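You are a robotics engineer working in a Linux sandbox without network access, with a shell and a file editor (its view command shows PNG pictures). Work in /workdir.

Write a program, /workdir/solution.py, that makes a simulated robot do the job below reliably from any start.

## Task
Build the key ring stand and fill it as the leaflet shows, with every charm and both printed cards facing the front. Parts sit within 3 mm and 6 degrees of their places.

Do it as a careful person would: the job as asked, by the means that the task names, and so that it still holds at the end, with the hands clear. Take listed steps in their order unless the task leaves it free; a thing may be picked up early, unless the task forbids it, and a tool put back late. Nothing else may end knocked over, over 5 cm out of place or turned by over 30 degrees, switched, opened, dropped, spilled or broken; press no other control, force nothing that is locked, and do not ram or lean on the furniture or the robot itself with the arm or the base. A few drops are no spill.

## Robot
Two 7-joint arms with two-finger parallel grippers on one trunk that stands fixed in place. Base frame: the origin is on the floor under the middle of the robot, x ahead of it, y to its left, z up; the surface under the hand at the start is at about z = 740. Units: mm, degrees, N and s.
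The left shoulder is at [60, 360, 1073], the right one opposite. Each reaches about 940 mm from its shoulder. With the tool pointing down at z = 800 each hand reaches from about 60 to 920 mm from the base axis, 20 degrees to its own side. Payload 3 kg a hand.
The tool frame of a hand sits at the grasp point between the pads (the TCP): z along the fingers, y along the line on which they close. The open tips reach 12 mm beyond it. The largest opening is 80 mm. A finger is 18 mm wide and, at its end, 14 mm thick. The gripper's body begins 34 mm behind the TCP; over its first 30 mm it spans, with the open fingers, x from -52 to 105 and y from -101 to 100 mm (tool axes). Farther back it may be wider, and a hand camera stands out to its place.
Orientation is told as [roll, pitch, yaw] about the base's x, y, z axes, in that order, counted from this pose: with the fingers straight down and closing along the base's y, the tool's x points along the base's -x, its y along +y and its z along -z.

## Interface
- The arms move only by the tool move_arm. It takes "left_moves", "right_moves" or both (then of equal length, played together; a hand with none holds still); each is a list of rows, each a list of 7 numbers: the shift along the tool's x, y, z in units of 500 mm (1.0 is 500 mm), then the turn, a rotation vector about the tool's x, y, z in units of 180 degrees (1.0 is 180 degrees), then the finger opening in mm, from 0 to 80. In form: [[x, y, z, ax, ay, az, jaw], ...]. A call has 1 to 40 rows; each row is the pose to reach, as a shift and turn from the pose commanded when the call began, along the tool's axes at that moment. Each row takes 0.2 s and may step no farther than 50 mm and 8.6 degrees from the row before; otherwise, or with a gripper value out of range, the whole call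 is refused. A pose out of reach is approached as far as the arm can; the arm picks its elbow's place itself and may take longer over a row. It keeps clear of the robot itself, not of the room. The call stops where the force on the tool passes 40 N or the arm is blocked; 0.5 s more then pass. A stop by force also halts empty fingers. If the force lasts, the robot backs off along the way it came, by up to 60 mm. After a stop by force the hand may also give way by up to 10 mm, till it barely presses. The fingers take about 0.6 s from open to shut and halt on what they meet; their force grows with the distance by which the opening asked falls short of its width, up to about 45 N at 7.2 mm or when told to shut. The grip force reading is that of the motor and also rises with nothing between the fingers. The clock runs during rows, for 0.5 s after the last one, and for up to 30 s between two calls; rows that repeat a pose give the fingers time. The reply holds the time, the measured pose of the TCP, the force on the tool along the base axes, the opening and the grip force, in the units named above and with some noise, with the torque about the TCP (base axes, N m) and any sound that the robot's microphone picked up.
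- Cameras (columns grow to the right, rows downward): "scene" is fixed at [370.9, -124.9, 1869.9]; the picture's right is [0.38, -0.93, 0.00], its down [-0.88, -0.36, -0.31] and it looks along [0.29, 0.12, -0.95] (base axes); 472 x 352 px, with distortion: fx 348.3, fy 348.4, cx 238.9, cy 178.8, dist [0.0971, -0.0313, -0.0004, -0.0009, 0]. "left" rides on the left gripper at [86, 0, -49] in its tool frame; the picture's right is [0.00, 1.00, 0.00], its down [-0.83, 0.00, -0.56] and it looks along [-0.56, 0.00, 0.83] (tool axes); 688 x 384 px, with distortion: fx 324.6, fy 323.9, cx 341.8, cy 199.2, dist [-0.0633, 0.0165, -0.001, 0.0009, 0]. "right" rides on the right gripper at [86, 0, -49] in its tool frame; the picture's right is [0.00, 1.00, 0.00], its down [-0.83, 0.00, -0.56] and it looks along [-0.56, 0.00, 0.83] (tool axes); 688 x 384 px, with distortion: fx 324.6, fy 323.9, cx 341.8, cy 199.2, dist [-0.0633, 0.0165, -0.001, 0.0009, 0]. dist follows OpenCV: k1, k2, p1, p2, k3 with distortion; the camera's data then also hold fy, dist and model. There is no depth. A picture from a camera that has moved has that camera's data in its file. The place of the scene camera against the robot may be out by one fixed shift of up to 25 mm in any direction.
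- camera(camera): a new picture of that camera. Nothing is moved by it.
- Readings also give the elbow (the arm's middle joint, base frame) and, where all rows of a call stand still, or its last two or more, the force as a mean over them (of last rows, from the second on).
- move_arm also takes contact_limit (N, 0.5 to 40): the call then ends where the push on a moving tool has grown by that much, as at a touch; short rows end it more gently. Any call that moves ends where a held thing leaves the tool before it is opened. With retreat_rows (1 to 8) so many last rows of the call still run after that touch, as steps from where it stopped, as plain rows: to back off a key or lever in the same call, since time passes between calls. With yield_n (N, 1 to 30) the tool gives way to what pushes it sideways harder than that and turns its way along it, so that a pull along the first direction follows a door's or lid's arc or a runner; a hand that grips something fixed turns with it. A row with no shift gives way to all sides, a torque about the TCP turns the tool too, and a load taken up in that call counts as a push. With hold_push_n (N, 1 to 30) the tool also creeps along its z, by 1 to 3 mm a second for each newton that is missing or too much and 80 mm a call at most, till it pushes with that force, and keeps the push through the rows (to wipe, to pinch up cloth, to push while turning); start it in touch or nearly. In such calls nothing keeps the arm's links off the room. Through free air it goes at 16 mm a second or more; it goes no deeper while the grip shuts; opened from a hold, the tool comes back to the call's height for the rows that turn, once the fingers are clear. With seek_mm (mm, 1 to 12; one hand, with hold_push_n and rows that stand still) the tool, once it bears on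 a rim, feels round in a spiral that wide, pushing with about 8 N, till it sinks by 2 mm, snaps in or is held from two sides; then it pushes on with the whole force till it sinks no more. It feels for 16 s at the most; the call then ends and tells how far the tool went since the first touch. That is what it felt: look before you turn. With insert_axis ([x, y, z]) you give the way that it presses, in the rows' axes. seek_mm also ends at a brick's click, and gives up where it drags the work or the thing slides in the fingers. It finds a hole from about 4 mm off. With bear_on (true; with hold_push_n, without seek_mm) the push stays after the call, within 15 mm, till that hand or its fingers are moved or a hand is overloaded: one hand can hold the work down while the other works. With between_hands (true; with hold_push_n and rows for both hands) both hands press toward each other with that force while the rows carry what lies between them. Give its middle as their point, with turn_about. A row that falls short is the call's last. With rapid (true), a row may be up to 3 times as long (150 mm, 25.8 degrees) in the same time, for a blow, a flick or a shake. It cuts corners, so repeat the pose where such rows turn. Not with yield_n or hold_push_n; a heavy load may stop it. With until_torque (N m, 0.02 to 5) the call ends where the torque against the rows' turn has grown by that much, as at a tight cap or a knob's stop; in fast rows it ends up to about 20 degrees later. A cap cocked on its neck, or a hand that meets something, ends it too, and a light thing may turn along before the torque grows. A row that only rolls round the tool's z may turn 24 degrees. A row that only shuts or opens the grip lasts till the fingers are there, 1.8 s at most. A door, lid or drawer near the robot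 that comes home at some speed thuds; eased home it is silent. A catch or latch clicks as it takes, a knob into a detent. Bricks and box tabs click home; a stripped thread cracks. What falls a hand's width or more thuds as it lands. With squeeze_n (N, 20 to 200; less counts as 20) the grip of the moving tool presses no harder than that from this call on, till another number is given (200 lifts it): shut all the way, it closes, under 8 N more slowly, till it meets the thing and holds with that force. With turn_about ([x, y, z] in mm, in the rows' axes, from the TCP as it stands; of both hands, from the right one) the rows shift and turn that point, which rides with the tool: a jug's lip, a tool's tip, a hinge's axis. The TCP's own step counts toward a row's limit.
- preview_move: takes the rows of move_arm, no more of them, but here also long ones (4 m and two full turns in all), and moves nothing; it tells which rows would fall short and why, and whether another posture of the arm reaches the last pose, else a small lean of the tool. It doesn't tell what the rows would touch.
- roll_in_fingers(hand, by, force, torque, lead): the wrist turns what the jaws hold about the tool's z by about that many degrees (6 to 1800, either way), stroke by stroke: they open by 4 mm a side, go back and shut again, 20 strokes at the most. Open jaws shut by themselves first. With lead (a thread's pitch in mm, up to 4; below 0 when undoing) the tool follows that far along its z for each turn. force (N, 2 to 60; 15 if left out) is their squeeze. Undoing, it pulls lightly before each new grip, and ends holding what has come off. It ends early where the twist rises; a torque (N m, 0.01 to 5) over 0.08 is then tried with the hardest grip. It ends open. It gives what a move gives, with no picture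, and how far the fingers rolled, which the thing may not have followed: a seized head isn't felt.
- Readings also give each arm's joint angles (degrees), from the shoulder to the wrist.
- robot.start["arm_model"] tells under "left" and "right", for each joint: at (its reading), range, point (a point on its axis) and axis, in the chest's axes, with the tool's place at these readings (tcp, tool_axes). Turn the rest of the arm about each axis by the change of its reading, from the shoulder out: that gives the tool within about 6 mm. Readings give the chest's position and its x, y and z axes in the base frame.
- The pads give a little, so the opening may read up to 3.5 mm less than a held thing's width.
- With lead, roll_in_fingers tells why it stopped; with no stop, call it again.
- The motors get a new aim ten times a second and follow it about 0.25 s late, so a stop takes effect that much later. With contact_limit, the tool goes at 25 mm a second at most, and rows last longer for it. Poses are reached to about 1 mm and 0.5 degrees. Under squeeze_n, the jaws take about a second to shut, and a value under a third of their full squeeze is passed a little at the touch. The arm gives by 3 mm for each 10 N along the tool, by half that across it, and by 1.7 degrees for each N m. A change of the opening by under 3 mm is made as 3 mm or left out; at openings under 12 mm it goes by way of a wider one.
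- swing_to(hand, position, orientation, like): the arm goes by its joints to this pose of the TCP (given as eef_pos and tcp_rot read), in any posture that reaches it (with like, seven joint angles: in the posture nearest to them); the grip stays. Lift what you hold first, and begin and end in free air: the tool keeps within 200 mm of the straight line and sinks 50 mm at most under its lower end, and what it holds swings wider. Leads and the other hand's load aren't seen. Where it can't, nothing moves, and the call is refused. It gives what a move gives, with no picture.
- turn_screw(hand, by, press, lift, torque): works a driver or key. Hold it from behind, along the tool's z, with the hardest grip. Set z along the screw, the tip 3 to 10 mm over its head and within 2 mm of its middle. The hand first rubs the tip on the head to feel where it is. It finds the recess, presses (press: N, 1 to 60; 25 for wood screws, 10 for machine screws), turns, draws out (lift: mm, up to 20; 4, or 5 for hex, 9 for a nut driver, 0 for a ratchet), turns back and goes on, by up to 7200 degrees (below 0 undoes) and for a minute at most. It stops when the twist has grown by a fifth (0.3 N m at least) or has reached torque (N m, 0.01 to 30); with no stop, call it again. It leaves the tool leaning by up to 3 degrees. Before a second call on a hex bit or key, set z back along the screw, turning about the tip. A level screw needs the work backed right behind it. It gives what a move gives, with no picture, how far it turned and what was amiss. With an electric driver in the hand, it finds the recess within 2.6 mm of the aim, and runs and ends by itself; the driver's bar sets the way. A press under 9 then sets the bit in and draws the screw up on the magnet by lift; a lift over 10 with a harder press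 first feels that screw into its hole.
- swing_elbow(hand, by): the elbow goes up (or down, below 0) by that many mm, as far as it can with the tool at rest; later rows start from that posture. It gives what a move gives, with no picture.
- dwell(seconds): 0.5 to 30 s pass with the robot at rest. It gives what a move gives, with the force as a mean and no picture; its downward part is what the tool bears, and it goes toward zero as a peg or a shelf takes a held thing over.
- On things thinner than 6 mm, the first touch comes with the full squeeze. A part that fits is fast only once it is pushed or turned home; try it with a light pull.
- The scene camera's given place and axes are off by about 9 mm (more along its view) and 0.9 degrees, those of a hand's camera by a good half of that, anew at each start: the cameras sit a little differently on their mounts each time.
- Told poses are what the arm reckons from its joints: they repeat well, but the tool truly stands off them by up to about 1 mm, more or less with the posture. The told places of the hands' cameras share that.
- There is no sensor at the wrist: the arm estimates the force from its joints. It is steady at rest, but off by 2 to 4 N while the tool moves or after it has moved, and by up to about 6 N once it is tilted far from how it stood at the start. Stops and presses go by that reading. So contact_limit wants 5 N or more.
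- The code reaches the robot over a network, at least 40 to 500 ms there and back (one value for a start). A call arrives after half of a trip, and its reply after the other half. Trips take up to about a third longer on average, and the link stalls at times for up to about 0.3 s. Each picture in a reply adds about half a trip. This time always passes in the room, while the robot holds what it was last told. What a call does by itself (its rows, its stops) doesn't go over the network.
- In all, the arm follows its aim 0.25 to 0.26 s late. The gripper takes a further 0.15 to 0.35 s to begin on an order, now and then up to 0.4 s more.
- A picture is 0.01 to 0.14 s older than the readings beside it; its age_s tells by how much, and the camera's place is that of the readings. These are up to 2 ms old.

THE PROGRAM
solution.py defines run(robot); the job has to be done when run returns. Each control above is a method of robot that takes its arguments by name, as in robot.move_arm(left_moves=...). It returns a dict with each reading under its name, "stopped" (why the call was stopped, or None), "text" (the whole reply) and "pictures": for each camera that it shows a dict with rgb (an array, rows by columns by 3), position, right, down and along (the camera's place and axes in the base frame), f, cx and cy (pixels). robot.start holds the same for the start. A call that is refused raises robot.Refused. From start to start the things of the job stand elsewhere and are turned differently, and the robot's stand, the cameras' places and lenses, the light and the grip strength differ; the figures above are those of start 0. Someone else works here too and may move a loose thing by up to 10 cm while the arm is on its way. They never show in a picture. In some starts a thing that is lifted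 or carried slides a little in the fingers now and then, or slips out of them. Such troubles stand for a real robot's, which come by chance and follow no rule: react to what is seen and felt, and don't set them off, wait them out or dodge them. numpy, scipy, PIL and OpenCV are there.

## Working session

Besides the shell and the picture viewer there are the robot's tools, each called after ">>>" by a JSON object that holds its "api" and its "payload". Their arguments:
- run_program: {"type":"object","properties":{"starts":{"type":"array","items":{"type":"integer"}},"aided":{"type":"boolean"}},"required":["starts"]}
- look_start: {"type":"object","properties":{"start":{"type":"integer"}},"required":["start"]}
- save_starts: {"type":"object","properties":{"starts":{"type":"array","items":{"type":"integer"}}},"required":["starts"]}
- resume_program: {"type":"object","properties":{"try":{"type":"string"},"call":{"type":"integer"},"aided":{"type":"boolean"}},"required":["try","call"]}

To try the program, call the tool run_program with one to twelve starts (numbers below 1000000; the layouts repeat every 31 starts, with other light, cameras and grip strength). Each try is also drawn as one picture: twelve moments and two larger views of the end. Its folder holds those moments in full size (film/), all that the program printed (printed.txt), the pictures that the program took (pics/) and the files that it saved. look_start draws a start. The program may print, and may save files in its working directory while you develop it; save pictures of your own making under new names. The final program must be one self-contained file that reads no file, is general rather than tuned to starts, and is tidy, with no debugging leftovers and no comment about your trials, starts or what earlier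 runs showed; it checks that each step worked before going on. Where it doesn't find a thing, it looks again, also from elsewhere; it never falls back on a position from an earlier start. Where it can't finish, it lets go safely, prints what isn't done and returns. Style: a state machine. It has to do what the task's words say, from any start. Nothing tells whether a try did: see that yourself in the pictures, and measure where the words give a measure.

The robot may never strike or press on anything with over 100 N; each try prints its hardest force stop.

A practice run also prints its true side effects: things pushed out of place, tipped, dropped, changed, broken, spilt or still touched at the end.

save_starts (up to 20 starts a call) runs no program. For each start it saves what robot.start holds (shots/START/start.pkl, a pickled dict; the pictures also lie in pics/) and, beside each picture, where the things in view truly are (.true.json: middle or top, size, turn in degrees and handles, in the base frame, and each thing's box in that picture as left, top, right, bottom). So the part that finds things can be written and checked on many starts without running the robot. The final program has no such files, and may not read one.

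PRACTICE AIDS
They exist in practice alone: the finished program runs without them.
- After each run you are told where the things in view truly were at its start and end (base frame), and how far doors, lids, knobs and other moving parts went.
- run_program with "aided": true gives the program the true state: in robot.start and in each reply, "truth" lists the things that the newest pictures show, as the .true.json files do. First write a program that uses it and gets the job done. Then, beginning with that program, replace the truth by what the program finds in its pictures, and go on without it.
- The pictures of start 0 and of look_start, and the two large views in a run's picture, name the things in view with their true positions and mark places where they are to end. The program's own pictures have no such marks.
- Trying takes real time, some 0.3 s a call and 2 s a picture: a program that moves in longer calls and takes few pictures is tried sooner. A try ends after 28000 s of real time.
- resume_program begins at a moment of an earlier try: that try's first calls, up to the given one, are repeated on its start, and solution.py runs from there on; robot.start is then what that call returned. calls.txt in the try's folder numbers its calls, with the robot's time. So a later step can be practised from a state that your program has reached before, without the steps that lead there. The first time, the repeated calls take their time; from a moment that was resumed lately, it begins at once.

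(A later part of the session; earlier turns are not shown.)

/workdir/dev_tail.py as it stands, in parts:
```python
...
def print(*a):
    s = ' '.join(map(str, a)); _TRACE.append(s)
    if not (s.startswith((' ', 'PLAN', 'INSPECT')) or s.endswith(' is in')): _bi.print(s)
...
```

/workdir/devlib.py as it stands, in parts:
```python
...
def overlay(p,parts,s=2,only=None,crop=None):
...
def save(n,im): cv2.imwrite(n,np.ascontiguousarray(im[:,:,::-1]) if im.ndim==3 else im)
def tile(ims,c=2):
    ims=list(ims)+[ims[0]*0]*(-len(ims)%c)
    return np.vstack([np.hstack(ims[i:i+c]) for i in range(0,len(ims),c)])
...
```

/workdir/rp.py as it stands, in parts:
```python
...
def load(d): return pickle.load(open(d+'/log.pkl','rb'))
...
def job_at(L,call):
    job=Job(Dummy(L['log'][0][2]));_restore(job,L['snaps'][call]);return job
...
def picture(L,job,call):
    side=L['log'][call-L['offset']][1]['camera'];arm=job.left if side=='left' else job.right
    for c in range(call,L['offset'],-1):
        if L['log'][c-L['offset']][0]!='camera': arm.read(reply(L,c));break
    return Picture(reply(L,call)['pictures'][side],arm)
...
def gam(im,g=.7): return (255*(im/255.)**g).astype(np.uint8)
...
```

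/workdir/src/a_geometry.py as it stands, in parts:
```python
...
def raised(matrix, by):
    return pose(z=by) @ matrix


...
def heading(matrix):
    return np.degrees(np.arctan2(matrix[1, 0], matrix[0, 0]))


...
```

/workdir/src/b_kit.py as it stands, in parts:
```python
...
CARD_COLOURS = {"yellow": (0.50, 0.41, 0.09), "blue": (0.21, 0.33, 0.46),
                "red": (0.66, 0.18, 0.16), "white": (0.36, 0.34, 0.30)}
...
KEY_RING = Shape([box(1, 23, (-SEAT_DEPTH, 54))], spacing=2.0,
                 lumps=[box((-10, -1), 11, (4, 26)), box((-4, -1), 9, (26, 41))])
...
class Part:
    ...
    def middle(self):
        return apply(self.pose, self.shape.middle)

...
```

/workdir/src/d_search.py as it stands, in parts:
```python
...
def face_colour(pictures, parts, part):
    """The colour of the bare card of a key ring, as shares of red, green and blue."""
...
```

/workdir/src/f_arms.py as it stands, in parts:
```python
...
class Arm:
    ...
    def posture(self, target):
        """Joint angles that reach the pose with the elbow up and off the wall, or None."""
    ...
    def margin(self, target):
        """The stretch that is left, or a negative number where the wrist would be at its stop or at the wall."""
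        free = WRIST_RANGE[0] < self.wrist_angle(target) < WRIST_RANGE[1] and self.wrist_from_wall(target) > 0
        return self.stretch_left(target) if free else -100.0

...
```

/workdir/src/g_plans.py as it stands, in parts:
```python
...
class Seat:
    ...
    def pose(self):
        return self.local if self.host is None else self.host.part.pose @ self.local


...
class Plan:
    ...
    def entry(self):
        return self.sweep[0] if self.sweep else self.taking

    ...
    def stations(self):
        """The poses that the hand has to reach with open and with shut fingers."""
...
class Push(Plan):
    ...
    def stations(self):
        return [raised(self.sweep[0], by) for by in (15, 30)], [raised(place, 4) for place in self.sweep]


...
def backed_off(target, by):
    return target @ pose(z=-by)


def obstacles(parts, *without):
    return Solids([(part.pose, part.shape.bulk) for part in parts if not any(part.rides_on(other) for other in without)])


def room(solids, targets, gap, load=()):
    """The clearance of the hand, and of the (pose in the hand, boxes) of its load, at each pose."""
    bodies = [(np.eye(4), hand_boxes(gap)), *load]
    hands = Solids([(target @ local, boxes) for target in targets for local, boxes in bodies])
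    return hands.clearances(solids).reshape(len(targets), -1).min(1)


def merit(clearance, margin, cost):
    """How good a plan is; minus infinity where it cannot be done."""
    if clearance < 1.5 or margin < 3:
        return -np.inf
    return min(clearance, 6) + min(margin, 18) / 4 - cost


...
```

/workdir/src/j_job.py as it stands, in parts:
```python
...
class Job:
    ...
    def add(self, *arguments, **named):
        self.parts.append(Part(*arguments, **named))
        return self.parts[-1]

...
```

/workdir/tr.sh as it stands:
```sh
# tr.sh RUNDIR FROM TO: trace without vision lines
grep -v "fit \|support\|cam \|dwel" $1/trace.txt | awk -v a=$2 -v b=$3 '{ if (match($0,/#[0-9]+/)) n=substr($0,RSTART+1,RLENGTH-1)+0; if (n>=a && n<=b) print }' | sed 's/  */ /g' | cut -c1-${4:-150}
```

```bash
cd /workdir && cat > t46.py <<'E'
from rp import *
L=load('runs/038_start117')
cams=[c for c in range(560,735) if L['log'][c][0]=='camera']
print(cams)
import sys
job=job_at(L,583)
ims=[gam(picture(L,job,c).rgb.clip(0,255).astype(np.uint8)) for c in (cams[2],cams[-12],cams[-8],cams[-7],cams[-6],cams[-5])]
print([cams[2],cams[-12],cams[-8],cams[-7],cams[-6],cams[-5]])
save('v/p.png',tile(ims,2))
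for c in (583,712):
    job=job_at(L,c);print(job.rack.pose[:3,3],heading(job.rack.pose),[(p.name,p.middle.round()) for p in job.parts if p.shape is KEY_RING and p.root is not job.base])
E
python t46.py
```

```text
[562, 565, 568, 571, 574, 577, 580, 583, 586, 592, 595, 598, 601, 604, 610, 615, 618, 621, 624, 630, 633, 636, 639, 642, 651, 654, 662, 671, 680, 685, 691, 700, 703, 706, 709, 712, 717, 723, 726, 729, 732]
[568, 685, 706, 709, 712, 717]
[702.19 319.71 768.61] -0.1087154429188112 [('yellow', array([663., 288., 791.])), ('blue', array([631., 352., 770.])), ('white', array([706., 223., 771.])), ('blue', array([699., 278., 770.])), ('yellow', array([738., 416., 792.]))]
[701.61 317.81 771.08] -0.8790254246190641 [('yellow', array([662., 286., 794.])), ('white', array([706., 224., 771.])), ('blue', array([657., 324., 770.])), ('yellow', array([739., 413., 794.]))]
```

View /workdir/v/p.png

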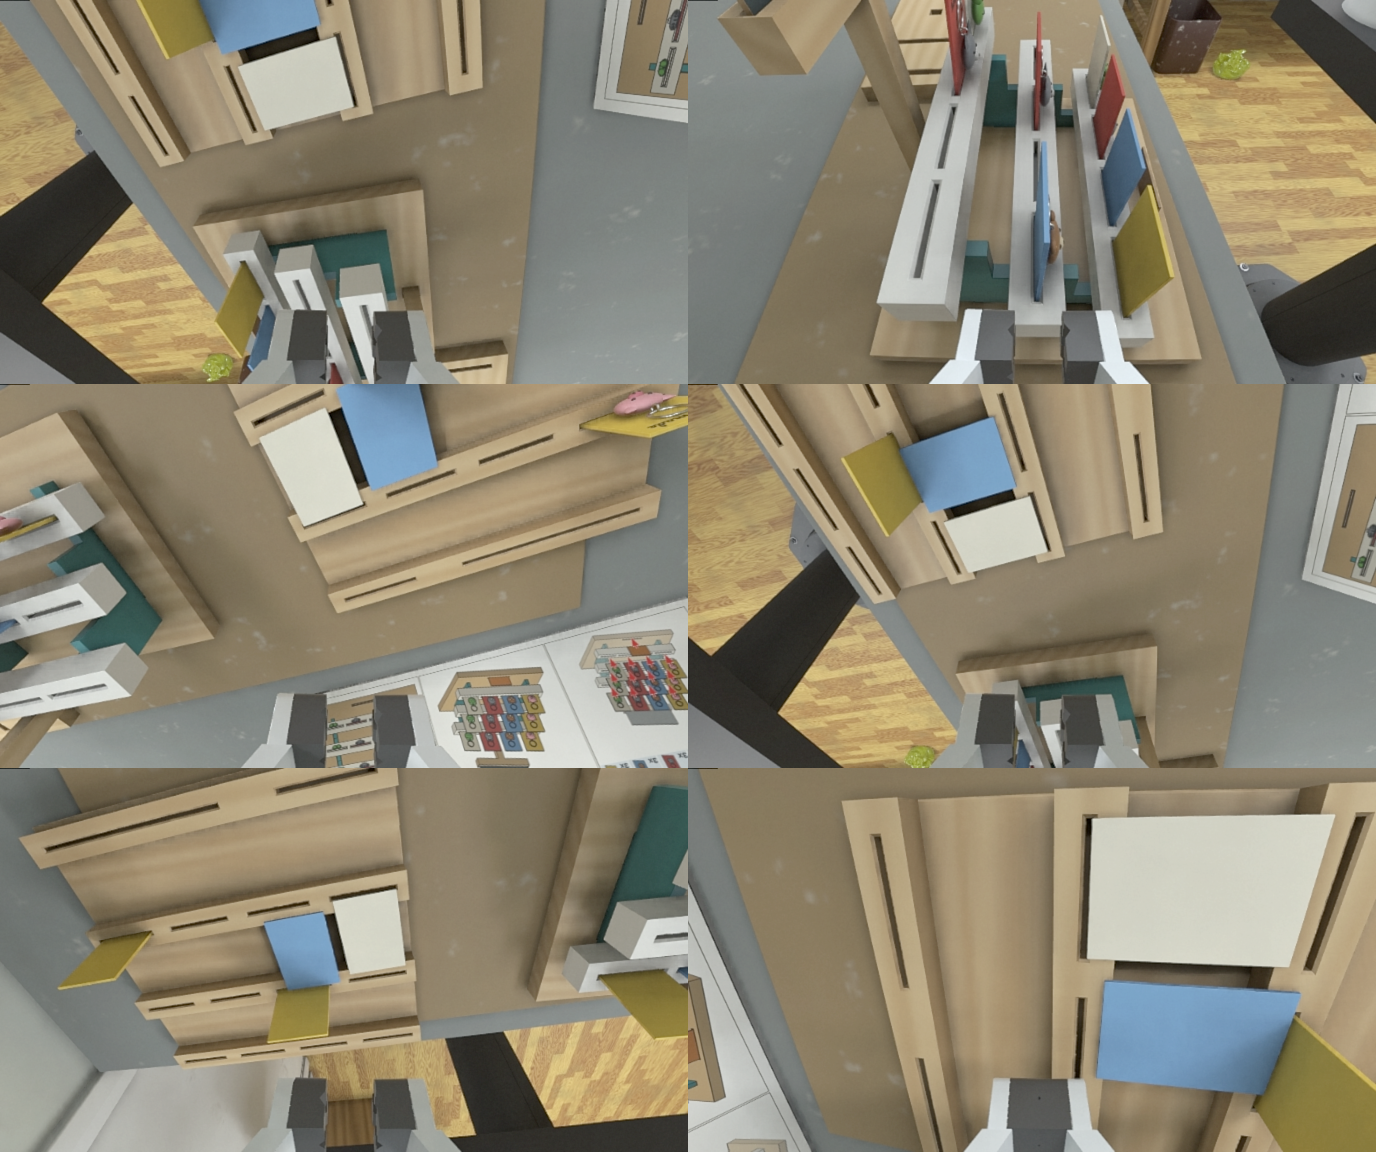

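```bash
cd /workdir && cat > t47.py <<'E'
from rp import *
L=load(sys.argv[1]);job=job_at(L,int(sys.argv[2]));card=job.just_found[0];print(card.middle,job.table.pose[:3,3])
solids=obstacles(job.parts,card);rows=[]
for gen in (pick_ups,scoops):
  for p,c in gen(job.arms,job.parts,card):
    opened,shut=p.stations();m=min(p.arm.margin(t) for t in opened+shut)
    cl=min(*room(solids,opened,p.opening),*room(solids,shut,p.grip.width))
    v=merit(cl,m,c)
    if v>-99: rows.append((v,gen.__name__,p))
rows.sort(key=lambda r:-r[0]);print(len(rows));seen=set()
for v,n,p in rows:
    k=(n,p.arm.side,tuple((p.entry[:3,2]*6).round()),np.sign(p.entry[0,0]))
    if k in seen: continue
    seen.add(k)
    if len(seen)>30: break
    qs=[p.arm.posture(t) for t in (p.entry,backed_off(p.entry,60),raised(p.entry,60))]
    print('%.1f'%v,n[:4],p.arm.side[0],p.entry[:3,3].round(),p.entry[:3,2],'x',p.entry[:3,0],*[q if q is None else q.round().astype(int) for q in qs])
E
python t47.py runs/038_start114 409
```

```text
[517.15 476.02 741.43] [503.65 579.09 740.3 ]
195
5.9 scoo l [487. 457. 745.] [ 0.88  0.01 -0.48] x [ 0.01 -1.    0.  ] None None None
5.5 pick l [485. 466. 741.] [1.   0.01 0.02] x [-0.01  1.   -0.01] None None None
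5.5 pick l [485. 466. 741.] [1.   0.01 0.02] x [ 0.01 -1.    0.01] None None None
5.3 scoo l [488. 457. 746.] [ 0.8   0.01 -0.6 ] x [ 0.01 -1.    0.  ] None None None
5.3 scoo l [487. 419. 745.] [ 0.88  0.01 -0.48] x [-0.01  1.   -0.  ] None None None
4.8 scoo l [489. 457. 747.] [ 0.74  0.01 -0.68] x [ 0.01 -1.    0.  ] None None None
4.8 pick l [485. 477. 741.] [0.96 0.27 0.02] x [-0.27  0.96 -0.01] None None None
4.8 pick l [485. 477. 741.] [0.96 0.27 0.02] x [ 0.27 -0.96  0.01] [  43   64  -29  148 -139   95  -51] [  43   64  -21  154 -133  102  -50] [  58   60  -40  155 -139   86  -47]
4.3 scoo l [487. 474. 745.] [ 0.83  0.32 -0.46] x [ 0.28 -0.95 -0.15] None None None
4.3 scoo l [487. 474. 745.] [ 0.83  0.32 -0.46] x [-0.28  0.95  0.15] None None None
3.3 pick l [485. 478. 741.] [0.86 0.51 0.02] x [-0.51  0.86 -0.02] [  22   52  -13  147 -136   97  111] [  17   52   -3  153 -132  106  111] [  27   40  -19  154 -139   92  109]
3.3 pick l [485. 478. 741.] [0.86 0.51 0.02] x [ 0.51 -0.86  0.02] [  27   53  -17  146 -134   94  -67] [  35   55  -13  151 -123   96  -62] [  27   40  -19  154 -139   92  -71]
2.6 pick l [486. 471. 741.] [0.7  0.71 0.01] x [-0.71  0.7  -0.02] [  26   51  -13  142 -117   87  106] [  33   51   -9  145 -108   89  108] [  23   38  -11  150 -121   88  100]
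2.2 scoo l [489. 474. 747.] [ 0.7   0.32 -0.65] x [-0.24  0.95  0.21] None None None
2.2 scoo l [489. 474. 747.] [ 0.7   0.32 -0.65] x [ 0.24 -0.95 -0.21] None None None
```

```bash
cd /workdir && cp -r src src_bak_ctx8 && cat > t48.py <<'E'
# colours of found key rings, and of false places
from rp import *
for d in ['runs/038_start117','runs/038_start116','runs/028_start110','runs/028_start105','runs/026_start74']:
    L=load(d)
    for c,s in L['snaps'].items():
        if not s.get('found'): continue
        try: job=job_at(L,c)
        except Exception as e: print(e);continue
        p=job.just_found[0]
        if p.shape is not KEY_RING or L['log'][c-L['offset']][0]!='camera': continue
        pics=[picture(L,job,c-3*k) for k in range(4)]
        col=face_colour(pics,job.parts,p)
        print(d,c,p.name,p.middle.round(),col,col is not None and np.linalg.norm(col-CARD_COLOURS[p.name]).round(3))
E
python t48.py
```

```text
Traceback (most recent call last):
  File "/workdir/t48.py", line 11, in <module>
    pics=[picture(L,job,c-3*k) for k in range(4)]
          ~~~~~~~^^^^^^^^^^^^^
  File "/workdir/rp.py", line 13, in picture
    side=L['log'][call-L['offset']][1]['camera'];arm=job.left if side=='left' else job.right
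         ~~~~~~~~~~~~~~~~~~~~~~~~~~~~~^^^^^^^^^^
KeyError: 'camera'
```

```bash
cd /workdir && cat >> rp.py <<'E'
def last_pictures(L,job,c,n=4):
    cs=[k for k in range(L['offset']+1,c+1) if L['log'][k-L['offset']][0]=='camera'][-n:]
    return [picture(L,job,k) for k in cs]
E
sed -i 's/pics=\[picture(L,job,c-3\*k) for k in range(4)\]/pics=last_pictures(L,job,c)/' t48.py && python t48.py
```

```text
runs/038_start117 357 red [587. 416. 790.] [0.6  0.22 0.18] 0.077
runs/038_start117 529 white [706. 223. 770.] [0.34 0.34 0.31] 0.022
runs/038_start117 551 blue [631. 352. 770.] [0.22 0.33 0.44] 0.023
runs/038_start117 571 blue [699. 278. 770.] [0.22 0.33 0.44] 0.025
runs/038_start117 583 blue [631. 352. 770.] [0.22 0.33 0.44] 0.025
runs/038_start117 601 blue [638. 437. 771.] [0.22 0.33 0.44] 0.025
runs/038_start117 621 blue [597. 527. 749.] [0.22 0.33 0.45] 0.017
runs/038_start117 639 blue [537. 547. 748.] [0.22 0.33 0.45] 0.018
runs/038_start117 712 blue [657. 324. 770.] [0.22 0.33 0.44] 0.024
runs/038_start117 732 blue [556. 266. 770.] [0.34 0.34 0.31] 0.199
runs/038_start116 266 white [586. 237. 791.] [0.38 0.35 0.27] 0.032
runs/038_start116 306 red [587. 365. 791.] [0.59 0.22 0.18] 0.083
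runs/038_start116 454 red [661. 173. 792.] [0.59 0.23 0.18] 0.081
runs/038_start116 532 white [737. 178. 796.] [0.37 0.35 0.28] 0.021
runs/038_start116 653 blue [737. 237. 792.] [0.24 0.34 0.41] 0.061
runs/038_start116 704 blue [647.  79. 857.] [0.23 0.34 0.42] 0.046
runs/038_start116 743 yellow [662. 237. 792.] [0.48 0.39 0.13] 0.047
runs/038_start116 781 yellow [738. 365. 792.] [0.48 0.39 0.13] 0.051
runs/028_start110 254 red [617. 210. 785.] [0.64 0.21 0.15] 0.041
runs/028_start105 370 white [662. 252. 791.] [0.38 0.35 0.27] 0.041
runs/026_start74 207 white [635. 126. 776.] [0.35 0.34 0.3 ] 0.006
runs/026_start74 227 white [614. 185. 767.] [0.36 0.34 0.3 ] 0.003
runs/026_start74 239 white [635. 127. 776.] [0.35 0.34 0.3 ] 0.006
runs/026_start74 259 white [737. 124. 792.] [0.38 0.35 0.28] 0.029
runs/026_start74 308 red [587. 311. 797.] [0.6  0.22 0.17] 0.071
runs/026_start74 355 yellow [587. 256. 796.] [0.49 0.38 0.13] 0.051
```

```bash
cd /workdir && cat > t49.py <<'E'
from rp import *
L=load(sys.argv[1]);c=int(sys.argv[2]);job=job_at(L,c)
save('v/p.png',tile([gam(overlay(p,job.parts,s=1)) for p in last_pictures(L,job,c)],2))
E
python t49.py runs/038_start117 712; sh tr.sh runs/038_start117 680 735; grep -n "fit " runs/038_start117/trace.txt | awk -F: '$1>1470 && $1<1500'
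```

```text
 #681 1200s move r n8 [ 639.3 -240.6 1060.2] e [-0.7 -0.6 0.2 0.2 0.1 -0.2] F [ 1. 0.6 -1.4] gap 14.5 0.0 
 #682 1203s swin r n0 [ 439.3 -345.2 1059.8] e [-200.7 -105.2 -0.2 -0. 0.1 -0. ] F [ 2.5 -0.8 -1.3] gap 14.5 0.1 
 #683 1207s move l n21 [675.9 142. 882.6] e [-0.4 0.9 -1. 0.3 0. 0. ] F [-2.5 -0.4 3.6] gap 14.3 0.3 
 #686 1211s move l n5 [673.2 113.3 874.1] e [ 0. -0.4 0.3 -0.4 0.2 -0.2] F [-2.7 1. 3.1] gap 14.3 0.1 
 #687 1212s move l n1 [673.2 113.4 874. ] e [ 0. -0.3 0.2 -0.4 0.2 -0.2] F [-2.7 1. 3.1] gap 1.1 22.7 
 #688 1213s move l n5 [673.4 112.9 901.8] e [ 0.2 -0.8 0. -0.4 0.2 -0.2] F [-3.3 0.4 2.2] gap 1.1 22.9 
 [set_in]
 #689 1214s move l n3 [671.1 56. 902.1] e [ 0.4 -0.3 0.2 -0. -0.1 -0.2] F [-2.4 0.8 3.9] gap 1.1 22.7 
 #692 1217s move l n3 [671.3 57. 888.8] e [ 0. 0. -0. -0.4 0.3 0.1] F [-3.2 -0.7 3.2] gap 1.1 23.3 
 #693 1219s move l n5 [671.1 56.9 881.3] e [-0.2 -0. 0.5 -0.4 0.3 0.1] F [-3.5 0.9 3.5] gap 1.1 22.6 
 #694 1220s move l n5 [671.3 56.9 873.8] e [ 0. -0. 2. -0.6 0.3 0.1] F [-4.3 0.7 8.4] gap 1.1 22.8 
 #695 1221s move l n1 [671.3 56.8 873.9] e [ 0. -0.1 0.4 -0.5 0.3 0.1] F [-4.2 0.4 6.6] gap 1.1 23.4 
 #696 1222s move l n1 [671.3 56.8 873.8] e [ 0. -0.1 0.3 -0.1 -0. 0.1] F [-3.9 0.1 4. ] gap 14.3 0.0 
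 #697 1224s move l n3 [672.3 84.9 884. ] e [-0.2 -0.2 0.1 -0.1 -0. 0.1] F [-3.5 0.1 2.4] gap 14.3 0.0 
 [check]
 #698 1229s move l n26 [ 499.2 9.9 1001. ] e [ 0.4 0.6 2. -0.3 0.1 0.6] F [-0.1 0. 0. ] gap 14.3 0.0 
blue key ring in row 2 is in
 [choose]
 [recover]
 #701 1238s move l n13 [698.7 281.6 939.2] e [-0.7 0.3 -0.8 0.1 0.4 -0.1] F [-0.7 -0.2 2.5] gap 14.3 0.0 
 #704 1242s move l n12 [699.1 281.1 939.5] e [-0.3 -0.2 -0.5 -0. -0.1 -0.2] F [-0.8 -0.2 0.9] gap 14.3 0.0 
 #707 1246s move l n12 [699.1 281.2 939.8] e [-0.3 -0.1 -0.2 -0.1 0.1 -0.4] F [0.3 0.2 1.4] gap 14.3 0.0 
 #710 1250s move l n12 [699.7 281.7 940.1] e [ 0.3 0.4 0.1 -0. -0. 0.1] F [-0.2 0.1 0.7] gap 14.3 0.1 
 lettering [[0, 0], [0, 910], [0, 0], [17, 614]]
FOUND blue fallen [657. 324. 770.] x [0. 0.01 1. ] z [-1. -0.02 0. ]
 [choose]
PLAN @712 left blue -> push [707. 326. 785.] [ 0.17 -0.17 -0.97] [0. 0. 0.] [0. 0. 1.] 0
 [push]
 #713 1270s move l n25 [ 640. 239.2 1059.8] e [ 0. -0.8 -0.2 0.1 -0.1 0. ] F [ 0.5 -0.6 0.3] gap 14.3 0.2 
 #714 1272s swin l n0 [ 439.9 344.9 1059.7] e [-200.1 104.9 -0.3 0. 0.1 -0.2] F [-0.3 0.4 1.3] gap 14.3 0.1 
 #715 1277s move l n21 [707.2 326.2 815.5] e [ 0.3 0.2 0.9 -0.1 -0.1 -0. ] F [-1.1 0.3 1.3] gap 0.0 16.7 
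 #718 1280s move l n10 [708.6 328.2 799.8] e [ 1.7 2.2 18.7 1.3 4.3 0.4] F [-1.9 0.2 34.9] gap 0.0 16.8 
 #719 1286s move l n27 [571. 326.3 799.8] e [0.1 0.3 0.3 0.1 0.1 0.1] F [0.3 0.8 1.6] gap 0.0 17.1 
 #720 1288s move l n6 [577.2 326.3 814.3] e [ 0.3 0.3 -0.3 0.1 0.1 0.1] F [-0.1 -0.1 1.4] gap 0.0 16.7 
 [recover]
 #721 1290s move l n6 [527.3 323.5 939.8] e [ 0.4 -0.4 -0.2 -0. 0.1 0.1] F [-0.1 0.3 1. ] gap 14.1 0.0 
 #724 1294s move l n12 [527.1 323.5 940.3] e [ 0.2 -0.4 0.3 0.2 -0.4 -0.2] F [-0.1 0.6 1.4] gap 14.1 0.3 
 #727 1298s move l n12 [527.1 324.1 939.7] e [ 0.2 0.2 -0.3 0.2 0. 0. ] F [0.6 0.8 1.3] gap 14.1 0.0 
 #730 1302s move l n12 [526.9 323.8 940. ] e [-0. -0.1 0. -0.3 0.1 -0.4] F [ 0.8 -0.1 1.3] gap 14.1 0.1 
 lettering [[0, 0], [0, 905], [0, 0], [0, 844]]
FOUND blue fallen [556. 266. 770.] x [ 0. -0.02 1. ] z [-1. 0.01 0. ]
 [choose]
PLAN @732 left blue -> free [518. 274. 771.] [ 1. -0.01 -0. ] [ 0. 8. 59.] [ 0. -0. -1.] 2.0
 [pick_up]
 #733 1324s move l n25 [ 639.9 239.7 1059.9] e [-0.1 -0.3 -0.1 0. 0.2 0. ] F [-0.3 0.2 0.2] gap 14.1 0.2 
 #734 1326s swin l n0 [ 439.8 345.1 1060.3] e [-200.2 105.1 0.3 0.1 0. 0.2] F [ 0.8 -0.5 0.3] gap 14.1 0.1 
 #735 1336s move l n40 [468.1 284.1 914.3] e [-0.2 -0.3 -0.6 0.1 0.1 -0.1] F [-1.7 -0.3 -2.5] gap 7.9 0.1 
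1483:      fit base [ 0.04 -0.16  0.37 -0.06 -0.03  0.18]
1484:      fit parts holder [-0.87 -0.06  0.12 -0.   -0.02 -0.31]
1485:      fit card rack [-0.21 -1.64  0.83 -0.05 -0.02  0.39]
1486:      fit white [ 0.37  0.17  0.1   0.01 -0.    0.02]
1487:      fit board [-0.04  1.25 -0.22 -0.05  0.01 -0.07]
1488:      fit table [ 1.89  0.    0.   -0.   -0.   -0.05]
1489:      fit blue [-1.12 -2.05  1.16  3.53 -2.66  0.89]
1490:      fit blue [-1.42 -1.65  0.48  2.35 -1.71  0.78]
1491:      fit blue [-1.09 -0.22 -0.32  0.1  -0.06 -0.33]
1492:      fit blue [ 0.32 -0.06 -0.4   0.15  0.15  0.82]
1493:      fit blue [ 2.89 -0.07 -0.23  0.13 -2.34  1.  ]
1494:      fit blue [ 1.98  0.11 -0.53 -0.17  0.28  5.16]
1495:      fit blue [-1.04 -0.14 -0.48 -0.09  0.8  -4.03]
1496:      fit blue [ 1.13  0.21  0.98  0.04 -0.47 -1.39]
```

View /workdir/v/p.png

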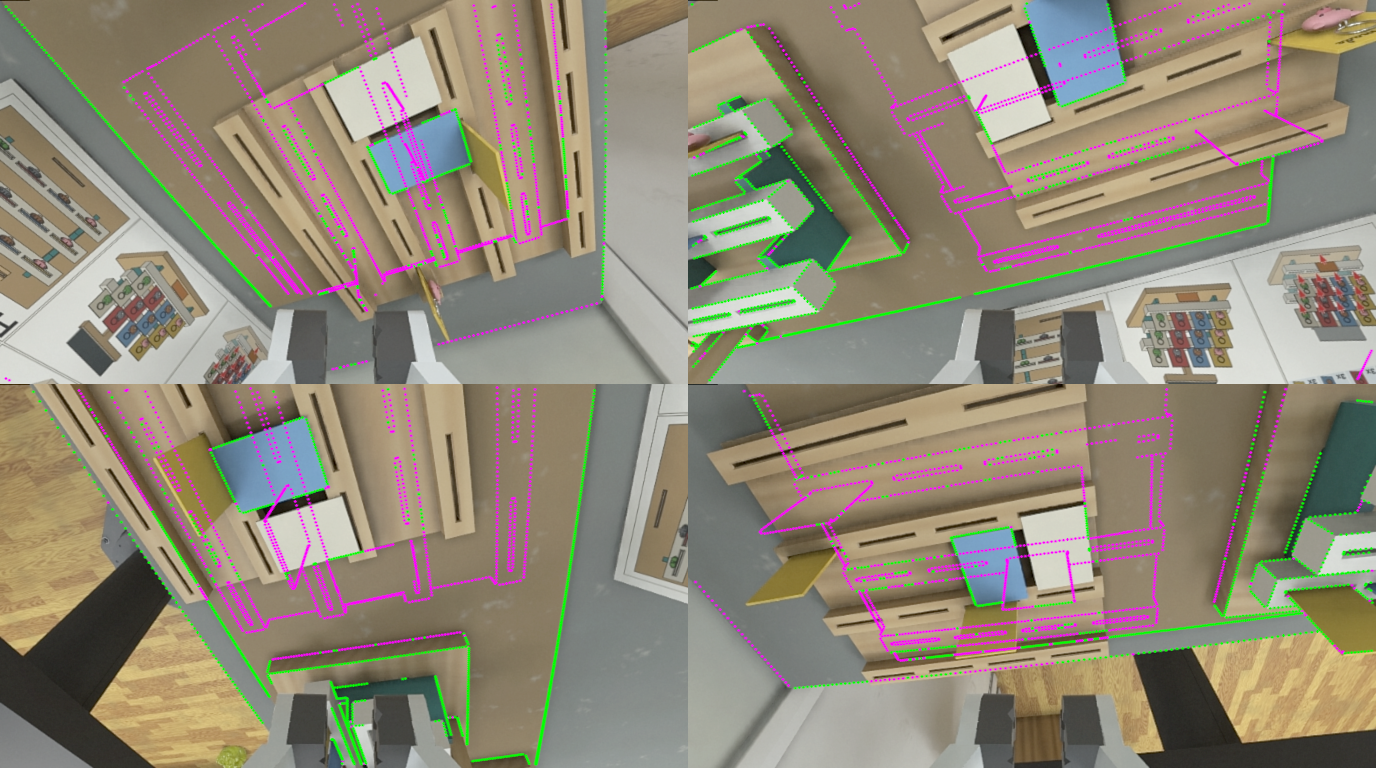

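```bash
cd /workdir && sh tr.sh runs/038_start117 583 640; grep -n "fit card rack" runs/038_start117/trace.txt | awk -F: '$1>1200 && $1<1500'; python t49.py runs/038_start117 601
```

```text
 #584 991s move l n17 [625.8 314.8 816.4] e [-0.9 -0.2 -0.4 -0.4 -0.1 -0.1] F [ 1.2 -0.8 -0.5] gap 16.9 0.0 
 #587 995s move l n10 [627.5 314.8 782.9] e [ 0.8 -0.2 -0.4 0.1 -0.3 -0.2] F [-0.6 0.9 0.1] gap 16.9 0.2 
 #588 1000s move l n21 [626.6 447.1 789.7] e [-0.1 0.1 1.9 -0. -0. -0.1] F [-0.8 -2. 2.7] gap 16.7 0.0 
 #589 1001s move l n4 [627.2 441. 816.9] e [ 0.5 0. 0.1 0.1 -0.1 -0.1] F [-0.6 0.8 0.2] gap 16.9 0.1 
 [recover]
 #590 1006s move l n23 [631.1 477.1 941.2] e [ 0.3 -0.9 1.2 0.3 -0.3 0.2] F [ 0.1 -1.2 1.4] gap 14.1 0.0 
 #593 1010s move l n12 [630.9 478.1 940.2] e [ 0.1 0.1 0.2 0. -0. -0.3] F [0.7 0.4 0.7] gap 14.1 0.1 
 #596 1015s move l n12 [630.6 477.5 940.1] e [-0.2 -0.5 0.1 -0.1 0.2 0.2] F [0. 0.8 1.7] gap 14.1 0.1 
 #599 1019s move l n12 [631.4 478.1 940.3] e [ 0.6 0.1 0.3 0. -0. -0.1] F [-0.1 0.3 0.9] gap 14.1 0.0 
 lettering [[0, 0], [0, 910], [0, 0], [0, 845]]
FOUND blue fallen [638. 437. 771.] x [-0.01 -0.03 1. ] z [-0.81 0.58 0. ]
 [choose]
PLAN @601 left blue -> push [672. 401. 785.] [ 0.17 0. -0.98] [0. 0. 0.] [0. 0. 1.] 16
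 [push]
 #602 1034s move l n21 [671.4 401. 814.3] e [-0.4 -0.1 -0.3 0.1 -0. 0. ] F [-0.2 -0.6 1. ] gap 16.9 0.0 
 #605 1037s move l n10 [672.2 401.5 784. ] e [ 0.4 0.4 2.9 -0.3 0.4 -0.1] F [-3. 0.3 6. ] gap 17.4 0.7 
 #606 1042s move l n21 [576. 497.3 784.4] e [ 0.4 -0. 0.7 -0.2 0.3 -0. ] F [ 0.3 -1.8 3.1] gap 16.9 0.1 
 #607 1044s move l n4 [580. 493.3 814.5] e [ 0.2 0.2 -0.1 -0.2 0.3 -0.1] F [-0.7 0.2 -0.1] gap 16.9 0.2 
 [recover]
 #608 1047s move l n16 [546.5 500. 939.7] e [ 0.3 0.8 -0.3 -0.3 -0.1 0.1] F [-0.1 0.5 1.4] gap 14.1 0.0 
 #611 1051s move l n10 [ 640.7 239.6 1059.4] e [ 0.7 -0.4 -0.6 0.2 0.2 -0.1] F [0.4 0.2 0.5] gap 14.1 0.0 
 #612 1053s swin l n0 [ 439.7 345.5 1060.5] e [-200.3 105.5 0.5 0.1 -0.1 0.1] F [-0.5 0.3 0.7] gap 14.1 0.2 
 #613 1055s move l n6 [546.4 498.1 938.9] e [ 0.2 -1.1 -1.1 -0.1 0. -0.1] F [-0.4 -0.2 1.6] gap 14.1 0.2 
 #616 1059s move l n12 [545.9 499.4 940.5] e [-0.3 0.2 0.5 0. 0.1 0. ] F [-0.4 -1.1 1.1] gap 14.1 0.1 
 #619 1064s move l n12 [546. 498.9 940.2] e [-0.2 -0.3 0.2 0.1 -0.1 -0.2] F [ 0.6 -0.9 1.1] gap 14.1 0.0 
 lettering [[0, 0], [62, 936], [0, 0], [0, 757]]
FOUND blue fallen [597. 527. 749.] x [-0. 0.23 0.97] z [ 0.12 -0.97 0.23]
 [choose]
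PLAN @621 left blue -> push [637. 525. 757.] [ 0.17 0.17 -0.97] [0. 0. 0.] [0. 0. 1.] 16
 [push]
 #622 1083s move l n32 [637.3 524.1 786.5] e [ 0.7 -0.9 -0.5 -0.3 0. -0.3] F [-0.3 -0.4 0.3] gap 16.9 0.1 
 #625 1087s move l n10 [637.2 528. 759.1] e [ 0.6 3. 5.6 -0.3 -0. 0.2] F [-3.2 5. 13. ] gap 15.4 0.0 
 #626 1091s move l n16 [549. 524.9 759.4] e [ 0.4 -0.1 0.6 0.3 0.1 0.2] F [ 1.7 -0.4 3.4] gap 16.9 0.5 
 #627 1092s move l n4 [554.3 525.3 786.7] e [-0.3 0.3 -0.3 0.3 0.1 0.3] F [ 0.8 0.3 -0.4] gap 16.9 0.0 
 [recover]
 #628 1095s move l n11 [515.7 498.6 940.1] e [ 0.5 -0.6 0.1 0.1 0. 0.3] F [-0.2 0.3 1.3] gap 14.1 0.1 
 #631 1099s move l n12 [515. 499.1 940.1] e [-0.2 -0.1 0.1 0. 0.1 -0.3] F [-0.5 -0.1 0.3] gap 14.1 0.1 
 #634 1103s move l n12 [515.3 499.7 940.2] e [ 0.1 0.5 0.2 -0.2 -0. 0.1] F [ 1.5 0.6 -0.3] gap 14.1 0.1 
 #637 1108s move l n12 [515.3 499.4 939.9] e [ 0.1 0.2 -0.1 0.1 -0.2 -0.4] F [-0.8 1.2 0.3] gap 14.1 0.0 
 lettering [[0, 0], [0, 960], [0, 0], [0, 625]]
FOUND blue fallen [537. 547. 748.] x [0.16 0.1 0.98] z [-0.75 -0.64 0.19]
 [choose]
PLAN @639 left blue -> scoop [504. 535. 761.] [ 0.23 0.59 -0.78] [-0. 13. 60.] [ 0. 0.28 -0.96] 2
 [pick_up]
 #640 1123s move l n25 [497.4 517.7 784.9] e [0.2 0.2 0.2 0.2 0.1 0. ] F [-0.4 0.1 -2.2] gap 18.0 0.0 
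1214:      fit card rack [-0.43  0.   -0.29 -0.08 -0.25 -0.06]
1253:      fit card rack [ 0.82  2.2   0.33 -0.01  0.13 -0.34]
1294:      fit card rack [-0.9  -0.9   1.17  0.01  0.05 -0.51]
1333:      fit card rack [-0.22 -1.57  0.13  0.01  0.03 -0.31]
1485:      fit card rack [-0.21 -1.64  0.83 -0.05 -0.02  0.39]
```

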